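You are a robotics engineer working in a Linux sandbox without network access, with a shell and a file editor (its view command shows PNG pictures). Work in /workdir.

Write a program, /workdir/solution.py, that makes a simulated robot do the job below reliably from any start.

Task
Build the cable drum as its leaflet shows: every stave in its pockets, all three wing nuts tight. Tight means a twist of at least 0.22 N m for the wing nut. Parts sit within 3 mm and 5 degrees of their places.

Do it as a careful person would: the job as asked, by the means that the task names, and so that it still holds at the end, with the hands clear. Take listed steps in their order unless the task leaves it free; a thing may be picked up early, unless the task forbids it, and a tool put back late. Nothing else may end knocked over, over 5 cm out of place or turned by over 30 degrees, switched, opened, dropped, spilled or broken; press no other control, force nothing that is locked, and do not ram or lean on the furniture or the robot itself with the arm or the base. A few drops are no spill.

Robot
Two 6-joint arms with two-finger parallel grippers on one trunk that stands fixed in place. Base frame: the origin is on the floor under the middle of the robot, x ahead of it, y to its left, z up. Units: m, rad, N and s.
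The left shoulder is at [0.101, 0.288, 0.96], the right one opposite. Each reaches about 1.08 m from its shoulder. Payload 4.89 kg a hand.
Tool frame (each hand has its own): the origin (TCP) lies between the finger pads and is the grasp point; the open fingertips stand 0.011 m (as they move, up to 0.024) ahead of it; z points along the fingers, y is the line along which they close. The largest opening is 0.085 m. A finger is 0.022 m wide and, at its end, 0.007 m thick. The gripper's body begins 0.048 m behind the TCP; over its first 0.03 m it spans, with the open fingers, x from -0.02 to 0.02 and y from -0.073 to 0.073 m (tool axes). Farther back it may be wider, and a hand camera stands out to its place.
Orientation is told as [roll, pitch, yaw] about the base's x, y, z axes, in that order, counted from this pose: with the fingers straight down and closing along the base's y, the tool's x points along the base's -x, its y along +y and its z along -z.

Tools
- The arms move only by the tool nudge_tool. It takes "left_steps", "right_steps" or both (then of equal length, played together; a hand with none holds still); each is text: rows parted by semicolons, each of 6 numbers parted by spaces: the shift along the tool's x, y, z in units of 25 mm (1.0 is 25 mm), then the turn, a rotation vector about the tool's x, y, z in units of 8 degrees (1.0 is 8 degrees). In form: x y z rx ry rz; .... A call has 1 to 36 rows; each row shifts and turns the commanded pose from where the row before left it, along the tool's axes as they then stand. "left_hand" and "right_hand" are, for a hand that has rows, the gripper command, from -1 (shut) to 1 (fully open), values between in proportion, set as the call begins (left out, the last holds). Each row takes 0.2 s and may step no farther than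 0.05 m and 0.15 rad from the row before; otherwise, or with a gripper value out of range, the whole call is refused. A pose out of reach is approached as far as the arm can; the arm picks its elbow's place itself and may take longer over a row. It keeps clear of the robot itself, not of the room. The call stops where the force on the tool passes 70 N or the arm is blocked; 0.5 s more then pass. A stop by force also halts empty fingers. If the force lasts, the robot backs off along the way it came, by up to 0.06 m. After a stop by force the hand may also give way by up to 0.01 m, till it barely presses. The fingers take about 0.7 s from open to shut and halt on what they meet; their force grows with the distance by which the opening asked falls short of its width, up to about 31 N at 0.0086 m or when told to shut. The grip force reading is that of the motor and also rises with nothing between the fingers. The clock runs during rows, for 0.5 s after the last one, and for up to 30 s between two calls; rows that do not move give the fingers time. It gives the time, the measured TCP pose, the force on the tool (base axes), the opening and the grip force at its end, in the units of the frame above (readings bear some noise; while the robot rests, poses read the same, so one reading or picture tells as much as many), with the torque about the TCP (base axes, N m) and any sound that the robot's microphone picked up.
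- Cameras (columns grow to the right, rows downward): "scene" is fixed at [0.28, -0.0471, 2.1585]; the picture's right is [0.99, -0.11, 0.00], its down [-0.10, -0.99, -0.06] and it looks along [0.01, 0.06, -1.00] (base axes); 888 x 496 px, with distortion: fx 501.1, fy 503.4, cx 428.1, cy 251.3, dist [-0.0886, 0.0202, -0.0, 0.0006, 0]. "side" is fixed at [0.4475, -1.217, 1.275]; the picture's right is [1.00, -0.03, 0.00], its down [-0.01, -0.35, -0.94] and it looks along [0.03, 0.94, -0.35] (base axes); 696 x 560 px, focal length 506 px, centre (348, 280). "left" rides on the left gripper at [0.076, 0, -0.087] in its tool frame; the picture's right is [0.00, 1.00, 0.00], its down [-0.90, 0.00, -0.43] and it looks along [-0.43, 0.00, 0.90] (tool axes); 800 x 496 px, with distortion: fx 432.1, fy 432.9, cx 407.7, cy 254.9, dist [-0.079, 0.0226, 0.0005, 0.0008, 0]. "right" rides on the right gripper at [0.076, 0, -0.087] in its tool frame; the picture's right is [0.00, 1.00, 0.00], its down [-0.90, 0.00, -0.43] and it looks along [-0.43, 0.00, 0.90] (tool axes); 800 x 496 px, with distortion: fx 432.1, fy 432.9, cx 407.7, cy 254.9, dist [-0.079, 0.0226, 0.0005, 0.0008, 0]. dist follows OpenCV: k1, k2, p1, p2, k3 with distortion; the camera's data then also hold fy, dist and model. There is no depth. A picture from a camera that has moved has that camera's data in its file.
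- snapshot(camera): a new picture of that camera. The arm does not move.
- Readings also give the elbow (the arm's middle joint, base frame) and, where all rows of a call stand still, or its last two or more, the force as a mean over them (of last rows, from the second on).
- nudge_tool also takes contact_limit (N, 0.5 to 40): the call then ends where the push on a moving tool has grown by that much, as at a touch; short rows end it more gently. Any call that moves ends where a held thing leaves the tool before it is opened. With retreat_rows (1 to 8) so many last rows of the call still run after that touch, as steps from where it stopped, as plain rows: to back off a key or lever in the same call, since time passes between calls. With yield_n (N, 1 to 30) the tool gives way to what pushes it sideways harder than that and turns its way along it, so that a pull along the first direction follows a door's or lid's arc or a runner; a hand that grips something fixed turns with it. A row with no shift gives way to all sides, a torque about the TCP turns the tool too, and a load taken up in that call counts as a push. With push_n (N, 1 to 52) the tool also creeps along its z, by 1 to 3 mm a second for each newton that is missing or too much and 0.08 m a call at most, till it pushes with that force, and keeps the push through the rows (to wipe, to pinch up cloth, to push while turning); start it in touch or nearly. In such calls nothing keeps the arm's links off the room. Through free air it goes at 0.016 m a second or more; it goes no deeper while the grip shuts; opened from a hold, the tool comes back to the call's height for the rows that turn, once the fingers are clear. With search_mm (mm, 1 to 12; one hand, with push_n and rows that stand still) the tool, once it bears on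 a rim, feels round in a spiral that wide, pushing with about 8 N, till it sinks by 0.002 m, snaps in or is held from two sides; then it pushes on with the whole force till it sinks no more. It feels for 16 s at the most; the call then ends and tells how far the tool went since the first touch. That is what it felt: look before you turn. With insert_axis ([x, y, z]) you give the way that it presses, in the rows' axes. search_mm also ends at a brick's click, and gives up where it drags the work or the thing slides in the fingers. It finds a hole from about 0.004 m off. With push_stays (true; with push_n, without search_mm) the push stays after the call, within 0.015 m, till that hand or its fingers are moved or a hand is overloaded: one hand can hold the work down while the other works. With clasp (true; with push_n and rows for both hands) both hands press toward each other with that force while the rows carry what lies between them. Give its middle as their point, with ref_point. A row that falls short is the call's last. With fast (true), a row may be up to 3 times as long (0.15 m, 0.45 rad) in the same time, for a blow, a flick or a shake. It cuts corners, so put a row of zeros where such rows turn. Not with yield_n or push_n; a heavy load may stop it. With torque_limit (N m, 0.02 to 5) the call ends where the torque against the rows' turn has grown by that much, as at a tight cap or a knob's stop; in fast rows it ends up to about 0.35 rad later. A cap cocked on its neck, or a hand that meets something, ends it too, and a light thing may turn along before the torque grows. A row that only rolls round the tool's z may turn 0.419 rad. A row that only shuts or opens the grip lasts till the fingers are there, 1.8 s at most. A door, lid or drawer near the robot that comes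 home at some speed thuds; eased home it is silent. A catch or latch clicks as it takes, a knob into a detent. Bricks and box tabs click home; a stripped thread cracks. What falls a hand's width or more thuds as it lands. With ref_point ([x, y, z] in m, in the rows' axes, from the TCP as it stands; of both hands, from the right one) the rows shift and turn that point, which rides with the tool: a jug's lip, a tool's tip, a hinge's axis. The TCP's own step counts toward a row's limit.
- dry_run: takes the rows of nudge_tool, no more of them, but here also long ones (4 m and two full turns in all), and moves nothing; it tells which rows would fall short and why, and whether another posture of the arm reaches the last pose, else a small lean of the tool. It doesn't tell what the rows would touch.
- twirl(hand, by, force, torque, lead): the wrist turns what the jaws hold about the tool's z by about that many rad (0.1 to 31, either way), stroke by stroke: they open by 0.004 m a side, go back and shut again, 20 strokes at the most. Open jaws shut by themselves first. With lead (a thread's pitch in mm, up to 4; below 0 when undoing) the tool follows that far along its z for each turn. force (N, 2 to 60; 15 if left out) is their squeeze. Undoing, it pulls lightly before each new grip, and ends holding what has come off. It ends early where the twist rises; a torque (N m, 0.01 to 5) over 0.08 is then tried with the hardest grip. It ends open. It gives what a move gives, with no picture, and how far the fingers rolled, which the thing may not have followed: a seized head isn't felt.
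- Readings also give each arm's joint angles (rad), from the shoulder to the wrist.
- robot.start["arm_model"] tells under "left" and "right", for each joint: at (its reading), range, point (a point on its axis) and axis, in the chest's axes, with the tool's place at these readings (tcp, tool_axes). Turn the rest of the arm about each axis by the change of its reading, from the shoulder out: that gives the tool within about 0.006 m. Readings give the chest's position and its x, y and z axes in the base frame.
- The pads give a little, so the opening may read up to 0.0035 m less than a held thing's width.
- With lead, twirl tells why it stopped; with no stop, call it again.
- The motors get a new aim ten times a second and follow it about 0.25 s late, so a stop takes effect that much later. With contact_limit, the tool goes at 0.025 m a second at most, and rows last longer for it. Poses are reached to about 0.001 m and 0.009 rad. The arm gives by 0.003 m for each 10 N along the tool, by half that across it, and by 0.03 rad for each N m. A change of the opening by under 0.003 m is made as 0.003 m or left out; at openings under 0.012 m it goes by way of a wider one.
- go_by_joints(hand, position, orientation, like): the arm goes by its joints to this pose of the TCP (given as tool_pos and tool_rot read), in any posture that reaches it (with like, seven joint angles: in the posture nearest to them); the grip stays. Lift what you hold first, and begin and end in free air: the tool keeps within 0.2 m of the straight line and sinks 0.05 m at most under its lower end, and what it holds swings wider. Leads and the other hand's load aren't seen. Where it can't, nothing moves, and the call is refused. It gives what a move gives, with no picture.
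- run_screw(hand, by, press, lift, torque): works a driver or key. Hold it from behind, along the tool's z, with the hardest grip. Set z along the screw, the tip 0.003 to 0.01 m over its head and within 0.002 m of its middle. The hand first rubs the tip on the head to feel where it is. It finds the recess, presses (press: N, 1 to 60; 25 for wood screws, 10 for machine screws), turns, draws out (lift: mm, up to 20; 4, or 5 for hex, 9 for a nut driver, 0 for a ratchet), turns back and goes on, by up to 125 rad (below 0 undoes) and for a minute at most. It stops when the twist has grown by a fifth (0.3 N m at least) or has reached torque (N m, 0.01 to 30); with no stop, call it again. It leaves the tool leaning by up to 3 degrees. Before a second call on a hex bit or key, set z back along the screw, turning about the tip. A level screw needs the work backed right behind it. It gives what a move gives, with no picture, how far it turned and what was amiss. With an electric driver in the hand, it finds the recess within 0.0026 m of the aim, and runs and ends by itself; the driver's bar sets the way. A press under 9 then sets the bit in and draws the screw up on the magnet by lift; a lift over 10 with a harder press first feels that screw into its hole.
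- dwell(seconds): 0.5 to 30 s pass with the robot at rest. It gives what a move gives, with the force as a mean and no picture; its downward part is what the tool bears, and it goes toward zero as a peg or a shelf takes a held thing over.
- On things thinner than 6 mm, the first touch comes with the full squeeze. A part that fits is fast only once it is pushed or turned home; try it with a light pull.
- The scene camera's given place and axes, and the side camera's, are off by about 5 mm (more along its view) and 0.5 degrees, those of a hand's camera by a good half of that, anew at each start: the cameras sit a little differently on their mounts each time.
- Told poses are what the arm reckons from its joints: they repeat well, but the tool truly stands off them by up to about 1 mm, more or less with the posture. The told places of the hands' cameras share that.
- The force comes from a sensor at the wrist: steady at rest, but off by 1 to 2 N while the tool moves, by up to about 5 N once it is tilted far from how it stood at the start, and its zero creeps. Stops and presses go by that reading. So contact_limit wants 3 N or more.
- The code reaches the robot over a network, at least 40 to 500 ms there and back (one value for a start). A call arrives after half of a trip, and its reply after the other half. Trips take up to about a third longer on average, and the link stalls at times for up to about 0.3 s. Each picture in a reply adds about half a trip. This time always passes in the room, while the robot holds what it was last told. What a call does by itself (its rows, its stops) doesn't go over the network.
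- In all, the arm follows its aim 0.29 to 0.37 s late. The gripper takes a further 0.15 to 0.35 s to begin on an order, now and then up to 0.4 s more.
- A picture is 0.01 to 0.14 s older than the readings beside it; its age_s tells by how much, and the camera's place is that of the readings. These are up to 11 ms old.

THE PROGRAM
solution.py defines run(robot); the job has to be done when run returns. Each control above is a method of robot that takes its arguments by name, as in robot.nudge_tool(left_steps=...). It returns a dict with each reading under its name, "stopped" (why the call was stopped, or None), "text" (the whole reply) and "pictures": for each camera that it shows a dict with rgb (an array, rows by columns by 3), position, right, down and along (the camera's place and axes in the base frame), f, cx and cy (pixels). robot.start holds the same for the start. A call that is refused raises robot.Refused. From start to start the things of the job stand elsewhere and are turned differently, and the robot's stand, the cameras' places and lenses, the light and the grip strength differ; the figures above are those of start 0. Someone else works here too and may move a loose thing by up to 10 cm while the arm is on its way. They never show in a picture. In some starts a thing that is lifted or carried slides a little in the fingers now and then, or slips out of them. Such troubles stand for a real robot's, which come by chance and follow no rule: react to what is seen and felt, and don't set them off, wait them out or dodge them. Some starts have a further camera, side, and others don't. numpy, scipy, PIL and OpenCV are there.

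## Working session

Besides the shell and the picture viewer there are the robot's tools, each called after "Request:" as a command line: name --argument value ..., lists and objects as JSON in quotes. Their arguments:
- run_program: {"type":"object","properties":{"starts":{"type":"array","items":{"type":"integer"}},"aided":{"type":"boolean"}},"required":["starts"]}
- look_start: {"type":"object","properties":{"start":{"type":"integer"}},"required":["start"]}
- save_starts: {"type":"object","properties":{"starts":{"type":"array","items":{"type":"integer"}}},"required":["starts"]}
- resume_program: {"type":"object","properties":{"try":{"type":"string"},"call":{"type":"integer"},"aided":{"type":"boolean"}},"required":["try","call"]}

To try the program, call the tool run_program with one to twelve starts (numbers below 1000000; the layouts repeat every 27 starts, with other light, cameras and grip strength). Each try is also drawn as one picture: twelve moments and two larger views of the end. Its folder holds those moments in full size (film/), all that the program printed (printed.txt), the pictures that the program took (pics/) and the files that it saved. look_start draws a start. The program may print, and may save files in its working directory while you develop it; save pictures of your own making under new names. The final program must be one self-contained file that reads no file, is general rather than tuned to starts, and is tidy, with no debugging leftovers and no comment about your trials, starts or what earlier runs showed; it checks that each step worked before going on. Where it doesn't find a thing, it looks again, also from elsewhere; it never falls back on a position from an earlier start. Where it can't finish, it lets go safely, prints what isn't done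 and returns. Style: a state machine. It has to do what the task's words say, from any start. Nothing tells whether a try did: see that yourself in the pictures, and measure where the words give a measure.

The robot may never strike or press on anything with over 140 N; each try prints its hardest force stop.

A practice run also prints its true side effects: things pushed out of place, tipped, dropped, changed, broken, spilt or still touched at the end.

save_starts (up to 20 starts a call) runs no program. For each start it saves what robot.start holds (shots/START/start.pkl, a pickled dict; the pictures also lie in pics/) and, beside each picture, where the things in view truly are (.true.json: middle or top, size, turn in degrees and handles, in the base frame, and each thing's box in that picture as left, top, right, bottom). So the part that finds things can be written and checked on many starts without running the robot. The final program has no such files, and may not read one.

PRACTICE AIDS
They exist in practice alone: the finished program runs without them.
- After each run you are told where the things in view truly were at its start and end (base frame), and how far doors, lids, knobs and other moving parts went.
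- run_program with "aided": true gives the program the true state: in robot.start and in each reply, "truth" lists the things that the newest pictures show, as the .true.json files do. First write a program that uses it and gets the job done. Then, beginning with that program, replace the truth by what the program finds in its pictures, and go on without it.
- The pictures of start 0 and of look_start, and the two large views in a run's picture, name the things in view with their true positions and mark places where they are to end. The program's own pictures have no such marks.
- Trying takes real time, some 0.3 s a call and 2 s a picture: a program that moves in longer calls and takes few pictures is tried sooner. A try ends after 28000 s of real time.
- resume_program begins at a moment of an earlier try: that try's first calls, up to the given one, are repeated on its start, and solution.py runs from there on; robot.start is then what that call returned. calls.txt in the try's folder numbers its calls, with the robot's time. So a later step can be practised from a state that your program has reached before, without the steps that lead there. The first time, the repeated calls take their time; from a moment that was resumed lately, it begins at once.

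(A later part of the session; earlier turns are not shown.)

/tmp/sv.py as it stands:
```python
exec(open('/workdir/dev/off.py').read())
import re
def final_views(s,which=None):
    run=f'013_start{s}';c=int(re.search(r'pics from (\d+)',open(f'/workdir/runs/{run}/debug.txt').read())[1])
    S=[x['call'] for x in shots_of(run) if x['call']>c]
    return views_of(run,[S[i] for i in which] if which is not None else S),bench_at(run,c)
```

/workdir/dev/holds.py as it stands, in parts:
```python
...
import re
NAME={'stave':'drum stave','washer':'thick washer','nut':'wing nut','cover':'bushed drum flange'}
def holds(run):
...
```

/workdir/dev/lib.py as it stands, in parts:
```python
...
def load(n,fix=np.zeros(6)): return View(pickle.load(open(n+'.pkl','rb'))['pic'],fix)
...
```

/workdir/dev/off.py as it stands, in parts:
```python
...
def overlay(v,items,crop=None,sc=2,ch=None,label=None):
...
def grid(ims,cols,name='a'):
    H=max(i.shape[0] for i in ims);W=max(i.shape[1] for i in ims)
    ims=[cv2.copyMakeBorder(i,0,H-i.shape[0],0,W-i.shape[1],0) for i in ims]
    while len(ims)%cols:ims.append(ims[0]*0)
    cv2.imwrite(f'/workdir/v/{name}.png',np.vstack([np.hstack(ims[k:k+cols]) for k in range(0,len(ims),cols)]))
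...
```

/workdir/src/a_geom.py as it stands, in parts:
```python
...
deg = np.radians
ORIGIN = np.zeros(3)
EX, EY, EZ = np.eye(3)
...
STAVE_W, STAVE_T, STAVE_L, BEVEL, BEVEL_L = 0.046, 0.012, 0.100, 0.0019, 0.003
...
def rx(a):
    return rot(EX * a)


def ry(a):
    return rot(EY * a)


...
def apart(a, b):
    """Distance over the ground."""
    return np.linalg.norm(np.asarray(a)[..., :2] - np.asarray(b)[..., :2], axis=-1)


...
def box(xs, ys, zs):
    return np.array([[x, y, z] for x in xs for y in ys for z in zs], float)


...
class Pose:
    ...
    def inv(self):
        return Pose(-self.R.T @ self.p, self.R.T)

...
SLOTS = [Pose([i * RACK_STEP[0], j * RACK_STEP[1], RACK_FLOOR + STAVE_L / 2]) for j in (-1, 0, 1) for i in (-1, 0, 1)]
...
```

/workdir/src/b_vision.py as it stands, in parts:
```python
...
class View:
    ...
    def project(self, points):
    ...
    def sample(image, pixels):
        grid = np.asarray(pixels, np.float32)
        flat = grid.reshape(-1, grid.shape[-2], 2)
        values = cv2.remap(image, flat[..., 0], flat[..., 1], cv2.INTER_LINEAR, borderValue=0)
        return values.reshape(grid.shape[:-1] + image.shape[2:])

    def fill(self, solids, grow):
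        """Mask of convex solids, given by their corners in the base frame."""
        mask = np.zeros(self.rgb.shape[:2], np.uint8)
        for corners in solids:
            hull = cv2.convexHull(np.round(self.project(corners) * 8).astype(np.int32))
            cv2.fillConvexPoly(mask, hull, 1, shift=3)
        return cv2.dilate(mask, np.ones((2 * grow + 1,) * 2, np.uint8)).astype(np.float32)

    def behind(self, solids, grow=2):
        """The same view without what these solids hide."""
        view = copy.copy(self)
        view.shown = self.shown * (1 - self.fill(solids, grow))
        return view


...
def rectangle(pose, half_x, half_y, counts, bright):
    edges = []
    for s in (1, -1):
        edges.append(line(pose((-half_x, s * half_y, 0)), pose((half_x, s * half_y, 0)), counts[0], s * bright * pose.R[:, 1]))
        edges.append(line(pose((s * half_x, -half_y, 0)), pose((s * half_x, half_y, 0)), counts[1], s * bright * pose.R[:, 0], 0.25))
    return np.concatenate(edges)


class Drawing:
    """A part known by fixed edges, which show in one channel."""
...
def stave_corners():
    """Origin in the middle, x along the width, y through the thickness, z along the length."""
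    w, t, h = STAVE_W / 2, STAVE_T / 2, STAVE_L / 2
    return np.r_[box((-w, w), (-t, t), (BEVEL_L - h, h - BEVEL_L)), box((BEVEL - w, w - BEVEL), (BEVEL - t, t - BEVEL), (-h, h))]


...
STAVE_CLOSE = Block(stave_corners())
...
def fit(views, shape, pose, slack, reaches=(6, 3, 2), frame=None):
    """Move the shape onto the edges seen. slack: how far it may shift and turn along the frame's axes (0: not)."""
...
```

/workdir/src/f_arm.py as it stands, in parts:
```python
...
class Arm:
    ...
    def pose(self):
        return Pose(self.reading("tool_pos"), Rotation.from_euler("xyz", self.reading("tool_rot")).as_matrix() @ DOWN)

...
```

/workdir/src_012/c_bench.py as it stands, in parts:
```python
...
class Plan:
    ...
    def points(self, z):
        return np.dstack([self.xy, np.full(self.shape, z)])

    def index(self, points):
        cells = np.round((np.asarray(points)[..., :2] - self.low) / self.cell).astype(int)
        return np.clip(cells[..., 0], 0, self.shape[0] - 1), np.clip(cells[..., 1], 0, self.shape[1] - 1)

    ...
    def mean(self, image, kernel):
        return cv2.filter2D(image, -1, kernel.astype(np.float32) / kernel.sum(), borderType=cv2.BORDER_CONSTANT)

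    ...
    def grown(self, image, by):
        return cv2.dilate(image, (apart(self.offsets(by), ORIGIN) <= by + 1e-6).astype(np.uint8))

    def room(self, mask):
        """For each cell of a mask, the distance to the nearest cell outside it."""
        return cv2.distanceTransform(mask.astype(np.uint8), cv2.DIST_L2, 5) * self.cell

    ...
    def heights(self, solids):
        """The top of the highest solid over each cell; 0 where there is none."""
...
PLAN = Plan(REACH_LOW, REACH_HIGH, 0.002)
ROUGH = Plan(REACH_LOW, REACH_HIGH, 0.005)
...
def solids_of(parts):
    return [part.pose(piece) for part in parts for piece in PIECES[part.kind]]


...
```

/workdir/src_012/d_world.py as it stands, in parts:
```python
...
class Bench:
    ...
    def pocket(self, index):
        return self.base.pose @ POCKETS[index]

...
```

View /workdir/v/a.png

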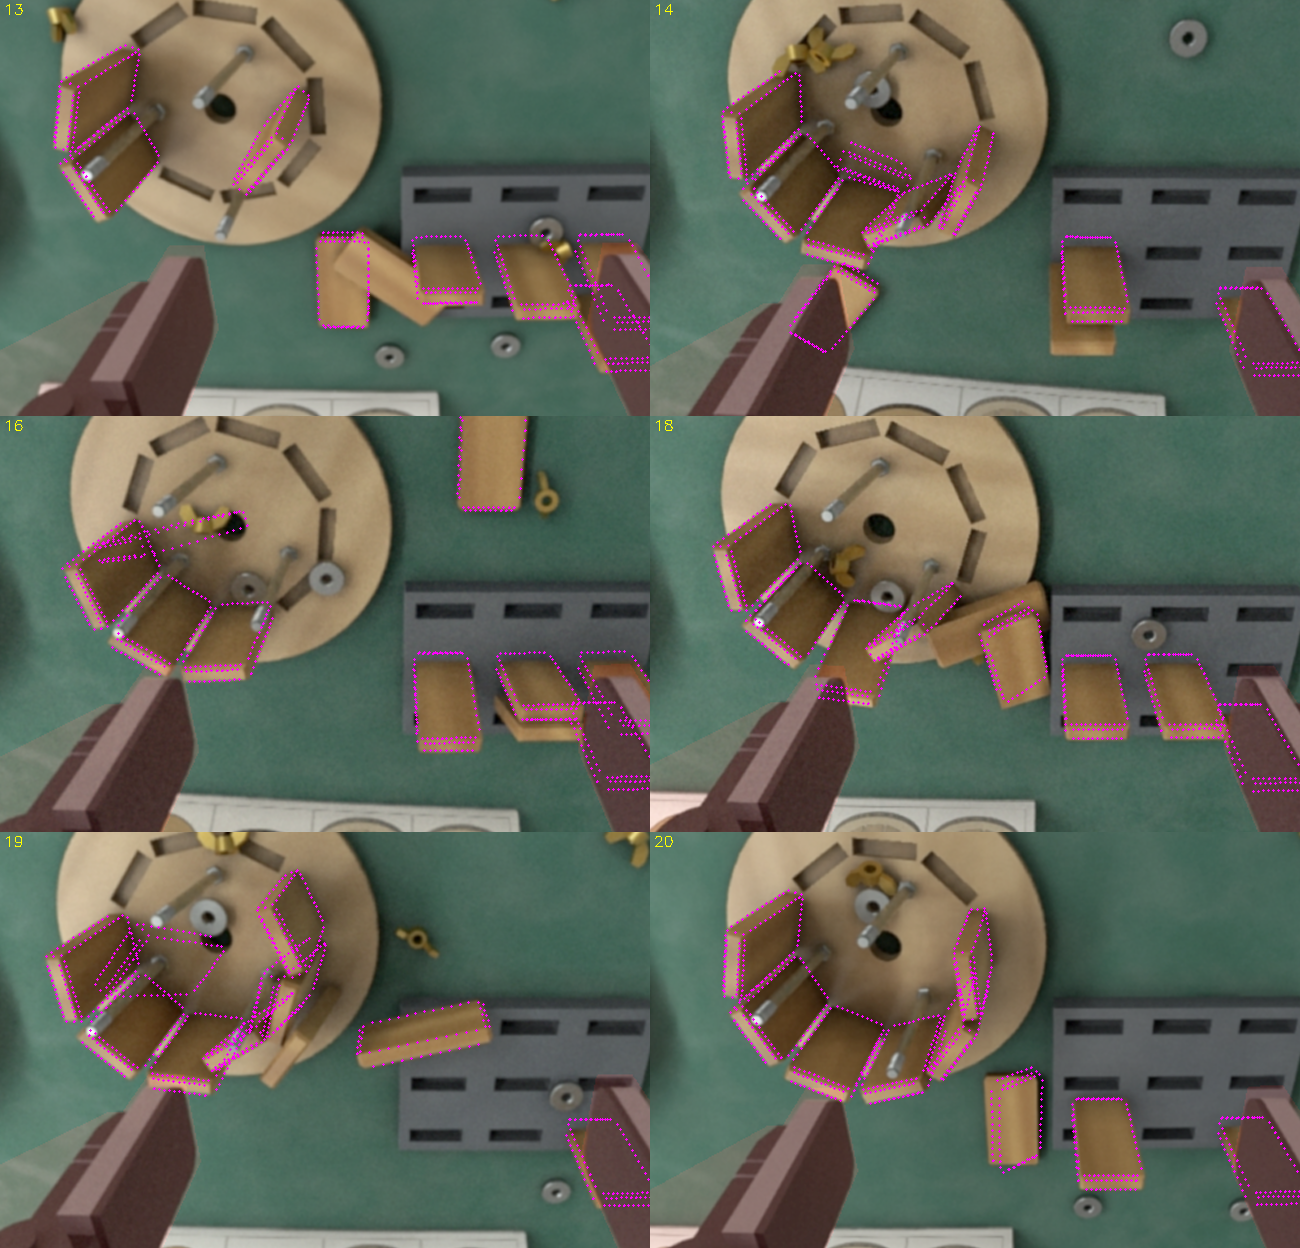

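```bash
cd /workdir; cat > /tmp/st.py <<'E'
exec(open('/tmp/sv.py').read())
TR=pickle.load(open('runs/013_truth.pkl','rb'))
STAVE_HALF=np.array([STAVE_W,STAVE_T,STAVE_L])/2
STAVE_BODY=box((-0.0195,-0.007,0.007,0.0195),(-0.0035,0.0035),np.linspace(-0.046,0.046,6))
SIGNS=box((-1,1),(-1,1),(-1,1))
EDGES=np.array([(i,j) for i in range(8) for j in range(i) if (SIGNS[i]!=SIGNS[j]).sum()==1])
def placed(p,R,points): return points@R.transpose(0,2,1)+p[:,None]
class Evidence:
    def __init__(self,views,flanges):
        self.views=views;self.maps=[];self.tones=[];self.fresh=[]
        for view in views:
            rgb=cv2.GaussianBlur(view.rgb,(0,0),0.8)
            amber=np.clip((AMB-rgb[...,2]/(rgb[...,0]+1))*14,-1,1)
            self.maps.append((view.shown*np.where(view.images['is_warm']>0,np.where(view.fill(flanges,2)>0,amber,1),-2)).astype(np.float32))
            self.tones.append(np.log(view.rgb[...,0]+10));self.fresh.append(view.shown.copy())
    def explain(self,pose):
        for view,m,f in zip(self.views,self.maps,self.fresh):
            inside=view.fill([pose(stave_corners())],2)>0
            m[inside]=np.minimum(m[inside],KNOWN)
            cv2.polylines(f,view.project(pose(SIGNS*STAVE_HALF))[EDGES].round().astype(np.int32),False,0,5)
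    def score(self,points):
        total=count=0
        for view,m in zip(self.views,self.maps):
            px=view.project(points);total=total+view.sample(m,px).mean(-1);count=count+view.sample(view.shown,px).mean(-1)
        return total/np.maximum(count,3)
    def edges(self,p,R):
        corners=placed(p,R,SIGNS*(STAVE_HALF-0.0004));total=count=0
        faces=(SIGNS[EDGES].sum(1))/2
        for view,tone,fresh in zip(self.views,self.tones,self.fresh):
            eye=np.einsum('ni,nij->nj',view.camera.p-p,R)
            facing=(eye[:,None]*faces>STAVE_HALF).any(2)
            a,b=view.project(corners)[:,EDGES].astype(np.float32).transpose(2,0,1,3)
            length=np.linalg.norm(b-a,axis=2)+0.01
            normal=((b-a)[...,::-1]*np.float32((2,-2))/length[...,None])[:,:,None]
            px=a[:,:,None]+(b-a)[:,:,None]*np.float32([0.12,0.37,0.63,0.88])[:,None]
            s=lambda im,q:view.sample(im,q.reshape(len(p),-1,2)).reshape(q.shape[:-1])
            step=np.minimum(np.abs(s(tone,px+normal)-s(tone,px-normal))/TAU,1)
            w=facing*np.sqrt(length)
            total=total+((step*s(fresh,px)).mean(2)*w).sum(1)/w.sum(1);count=count+(s(view.shown,px).mean(2)*w).sum(1)/w.sum(1)
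        return total/np.maximum(count,3)
AMB,KNOWN,TAU=0.52,0.4,0.25
STAVE_TOP=Drawing("colour",[rectangle(Pose(EZ*(STAVE_L/2-0.0015)),STAVE_W/2-0.001,STAVE_T/2-0.001,(8,3),-1)])
def leaned(place,a): return place@Pose(-EZ*0.042)@Pose(ORIGIN,rx(a))@Pose(EZ*0.042)
def evolve(score,p,R,shift,turn,keep=100,brood=12):
    rng=np.random.default_rng(0)
    value=score(p,R)
    order=np.argsort(-value)
    order=order[np.sort(np.unique(np.round(np.c_[p/0.02,np.abs(R[:,2])*1.5])[order],axis=0,return_index=True)[1])][:keep*2]
    p,R,value=p[order],R[order],value[order]
    for k,scale in enumerate(np.geomspace(1,0.06,30)):
        if k in(8,16): i=np.argsort(-value)[:len(p)*6//10];p,R,value=p[i],R[i],value[i]
        n=len(p)
        ps=np.repeat(p,brood,0)+rng.normal(0,shift*scale,(n*brood,3))
        Rs=Rotation.from_rotvec(rng.normal(0,turn*scale,(n*brood,3))).as_matrix()@np.repeat(R,brood,0)
        values=score(ps,Rs)
        best=values.reshape(n,brood).argmax(1)+np.arange(n)*brood
        better=values[best]>value
        p[better],R[better],value[better]=ps[best[better]],Rs[best[better]],values[best[better]]
    return [(value[i],Pose(p[i],R[i])) for i in np.argsort(-value)]
def stray(E,b,floor,region,found):
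    rng=np.random.default_rng(1)
    cells=np.concatenate([ROUGH.points(z)[region] for z in b.z+np.arange(0.006,0.125,0.008)])
    cells=cells[cells[:,2]>floor[PLAN.index(cells)]]
    value=np.concatenate([E.score(c[:,None]) for c in np.array_split(cells,len(cells)//20000+1)])
    cells=cells[value>KNOWN+0.05]
    if len(cells)<10: return []
    p=cells[rng.integers(len(cells),size=15000)]
    R=Rotation.random(len(p),random_state=rng).as_matrix()
    yaw=Rotation.from_euler('z',rng.uniform(0,np.pi,(len(p),1))).as_matrix()
    for k,att in enumerate((np.eye(3),rx(np.pi/2),ry(np.pi/2))): R[k::6]=yaw[k::6]@att
    p=p+R[:,:,2]*rng.uniform(-0.035,0.035,(len(p),1))
    def score(p,R):
        pts=placed(p,R,STAVE_BODY);over=pts[...,2]-floor[PLAN.index(pts)]
        inside=sum((np.abs(k.inv()(pts))<STAVE_HALF+0.001).all(2).mean(1) for k in found if apart(k.p,p).min()<0.1)
        return E.score(pts)+E.edges(p,R)+90*np.minimum(over,0).mean(1)-3*np.maximum(over.min(1)-0.005,0)-2*(~region[ROUGH.index(pts)]).mean(1)-inside
    return evolve(score,p,R,0.007,0.2)
E
cat > /tmp/t5.py <<'E'
exec(open('/tmp/st.py').read())
for s in map(int,sys.argv[1:]):
    V,b=final_views(s,range(7));T=[t for t in TR[s] if t['name']=='drum stave']
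    V0=V;bolts=solids_of([b.base])[1:];V=[v.behind(bolts,1) for v in V]
    fl=[solids_of([b.base])[0],solids_of([b.cover])[0]]
    E=Evidence(V,fl)
    up=STAVE_BODY[STAVE_BODY[:,2]>-0.035];found=[];evs=[]
    for pl,a in [(b.rack.pose@x,9) for x in SLOTS]+[(b.pocket(i),12.5) for i in range(9)]:
        P=[leaned(pl,deg(k*a)) for k in(0,-1,1)]
        ev=E.score(np.array([p(up) for p in P]));evs.append(ev.max())
        if ev.max()>0.62:
            ed=E.edges(np.array([p.p for p in P]),np.array([p.R for p in P]))
            found.append(P[np.argmax(ev+ed+(0.03,0,0))])
            t=min(T,key=lambda t:np.linalg.norm(t['centre']-found[-1].p))
            if np.linalg.norm(t['centre']-found[-1].p)>0.004: print('  wrong',ev.round(2),ed.round(2),t)
    for p in found: E.explain(p)
    floor=np.maximum(b.z,PLAN.heights(fl+solids_of([b.rack])))
    bulky=PLAN.grown((PLAN.room(b.clutter>0)>0.03).astype(np.uint8),0.04)
    region=(b.table&(bulky==0))[PLAN.index(ROUGH.xy)]
    print('start',s,len(found),np.sort(evs)[::-1][:10].round(2))
    for k in range(9-len(found)):
        t0=time.time();C=stray(E,b,floor,region,found)
        if not C: print('none');break
        Vh=[v.behind([p(stave_corners()) for p in found],0) for v in V]
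        D=[]
        for val,p in C:
            if all(np.linalg.norm(p.p-q.p)>0.004 or np.abs(np.abs(p.R.T@q.R).diagonal()).min()<0.99 for _,q in D): D.append((val,p))
        D=D[:6];F=[fit(Vh,STAVE_CLOSE,p,(0.002,)*3+(0.04,)*3,(3,2)) for _,p in D]
        i=0;f=F[i]
        t=min(T,key=lambda t:np.linalg.norm(t['centre']-f.pose.p))
        print('  val',np.round([d[0] for d in D],2),'sup',np.round([f.support for f in F],2),'err',((D[0][1].p-t['centre'])*1000).round(1),((f.pose.p-t['centre'])*1000).round(1),'tilt %.0f'%np.degrees(f.pose.lean),t['tilt'],'%.1fs'%(time.time()-t0))
        found.append(f.pose);E.explain(f.pose)
    v=V0[6];c=v.project(np.array([0.81,0.08,0.78]))
    globals().setdefault('ims',[]).append(overlay(v,[(STAVE_CLOSE,p) for p in found],(c[0]-260,c[1]-150,c[0]+240,c[1]+170),1.3,label=s))
grid(ims,2)
E
python3 /tmp/t5.py 13 14 16 17 18 19 20
```

```text
start 13 6 [ 1.    1.    1.    1.    1.    0.96  0.39 -0.06 -0.21 -0.28]
  val [1.76 1.72 1.71 1.65 1.65 1.62] sup [0.53 0.32 0.51 0.33 0.62 0.65] err [ 0.7 -0.9 -1.3] [ 0.8 -1.2 -0.5] tilt 89 90 3.2s
  val [1.54 1.54 1.46 1.35 1.34 1.31] sup [0.42 0.54 0.46 0.68 0.68 0.4 ] err [-0.6  4.1 -4. ] [-0.   2.2 -1.9] tilt 3 0 3.3s
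  val [1.35 1.34 1.3  1.25 1.23 1.22] sup [0.64 0.66 0.71 0.39 0.38 0.5 ] err [ 1.5 -0.5 -1.3] [ 0.3 -0.4 -0.2] tilt 81 98 3.2s
start 14 7 [ 1.    1.    0.99  0.98  0.93  0.88  0.8   0.19 -0.39 -0.5 ]
  val [1.97 1.94 1.94 1.87 1.75 1.64] sup [0.72 0.71 0.71 0.4  0.32 0.29] err [ 1.4 -0.3  0.6] [ 0.4  0.4 -0.3] tilt 90 90 3.1s
  val [1.36 1.26 1.23 1.2  1.12 1.12] sup [0.92 0.59 0.32 0.41 0.33 0.3 ] err [ 0.7 -0.2 -0.1] [ 0.6 -0.1 -0.5] tilt 0 0 3.3s
start 16 7 [ 1.    1.    1.    1.    0.99  0.99  0.97 -0.23 -0.24 -0.41]
  val [1.99 1.99 1.9  1.87 1.76 1.75] sup [0.67 0.72 0.51 0.43 0.44 0.45] err [-0.4  0.  -0.4] [-0.6  0.4 -0.7] tilt 90 90 3.3s
  val [1.39 1.36 1.23 1.14 1.14 1.13] sup [0.65 0.65 0.53 0.34 0.35 0.31] err [ 0.7 -0.5 -1.3] [-0.9  0.3 -0.2] tilt 24 24 3.3s
start 17 7 [ 1.    1.    1.    1.    1.    1.    0.98  0.01 -0.25 -0.34]
  val [1.87 1.86 1.77 1.72 1.71 1.7 ] sup [0.71 0.68 0.58 0.57 0.72 0.37] err [ 0.8 -0.4  0.7] [-0.   0.2 -0.2] tilt 90 90 2.9s
  val [1.72 1.72 1.68 1.64 1.64 1.59] sup [0.71 0.5  0.41 0.42 0.38 0.34] err [-1.2 -0.7 -1.7] [-1.   0.3  0. ] tilt 84 96 2.9s
start 18 7 [ 1.    1.    1.    1.    0.99  0.94  0.83  0.06 -0.17 -0.36]
  val [1.71 1.65 1.52 1.5  1.5  1.49] sup [0.57 0.6  0.25 0.29 0.47 0.31] err [-1.6 -1.6  1.5] [-1.9 -0.5  1.9] tilt 76 75 3.2s
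  val [1.17 1.17 1.15 1.13 1.12 1.1 ] sup [0.21 0.27 0.26 0.22 0.22 0.59] err [ 170.4 -125.1   62.8] [ 170.3 -125.9   62.3] tilt 42 14 3.3s
  wrong [0.81 0.9  0.73] [0.49 0.56 0.43] {'name': 'drum stave', 'centre': [0.769, 0.055, 0.797], 'size': [0.046, 0.012, 0.1], 'yaw': -18.0, 'tilt': 4, 'foot_top_z': [0.747, 0.847]}
start 19 7 [ 1.    1.    0.99  0.97  0.9   0.84  0.75  0.32 -0.08 -0.18]
  val [1.85 1.62 1.55 1.5  1.46 1.4 ] sup [0.67 0.52 0.33 0.36 0.22 0.25] err [-1.  -0.6 -0.5] [-1.4 -1.1  0.6] tilt 89 90 3.3s
  val [1.16 1.06 1.05 1.02 1.01 0.99] sup [0.52 0.38 0.21 0.39 0.22 0.19] err [-1.9  0.6 -1.3] [-1.3 -0.   0.3] tilt 9 9 3.4s
start 20 7 [ 1.    1.    0.97  0.97  0.91  0.9   0.9  -0.11 -0.13 -0.15]
  val [1.89 1.83 1.79 1.76 1.68 1.61] sup [0.76 0.63 0.62 0.59 0.3  0.36] err [-0.4  0.5 -0.5] [ 0.   0.6 -1.1] tilt 0 0 3.2s
  val [1.77 1.75 1.69 1.66 1.49 1.37] sup [0.68 0.66 0.56 0.39 0.24 0.25] err [ 2.4  0.7 -0.8] [ 1.2  1.3 -1. ] tilt 89 90 3.3s
```

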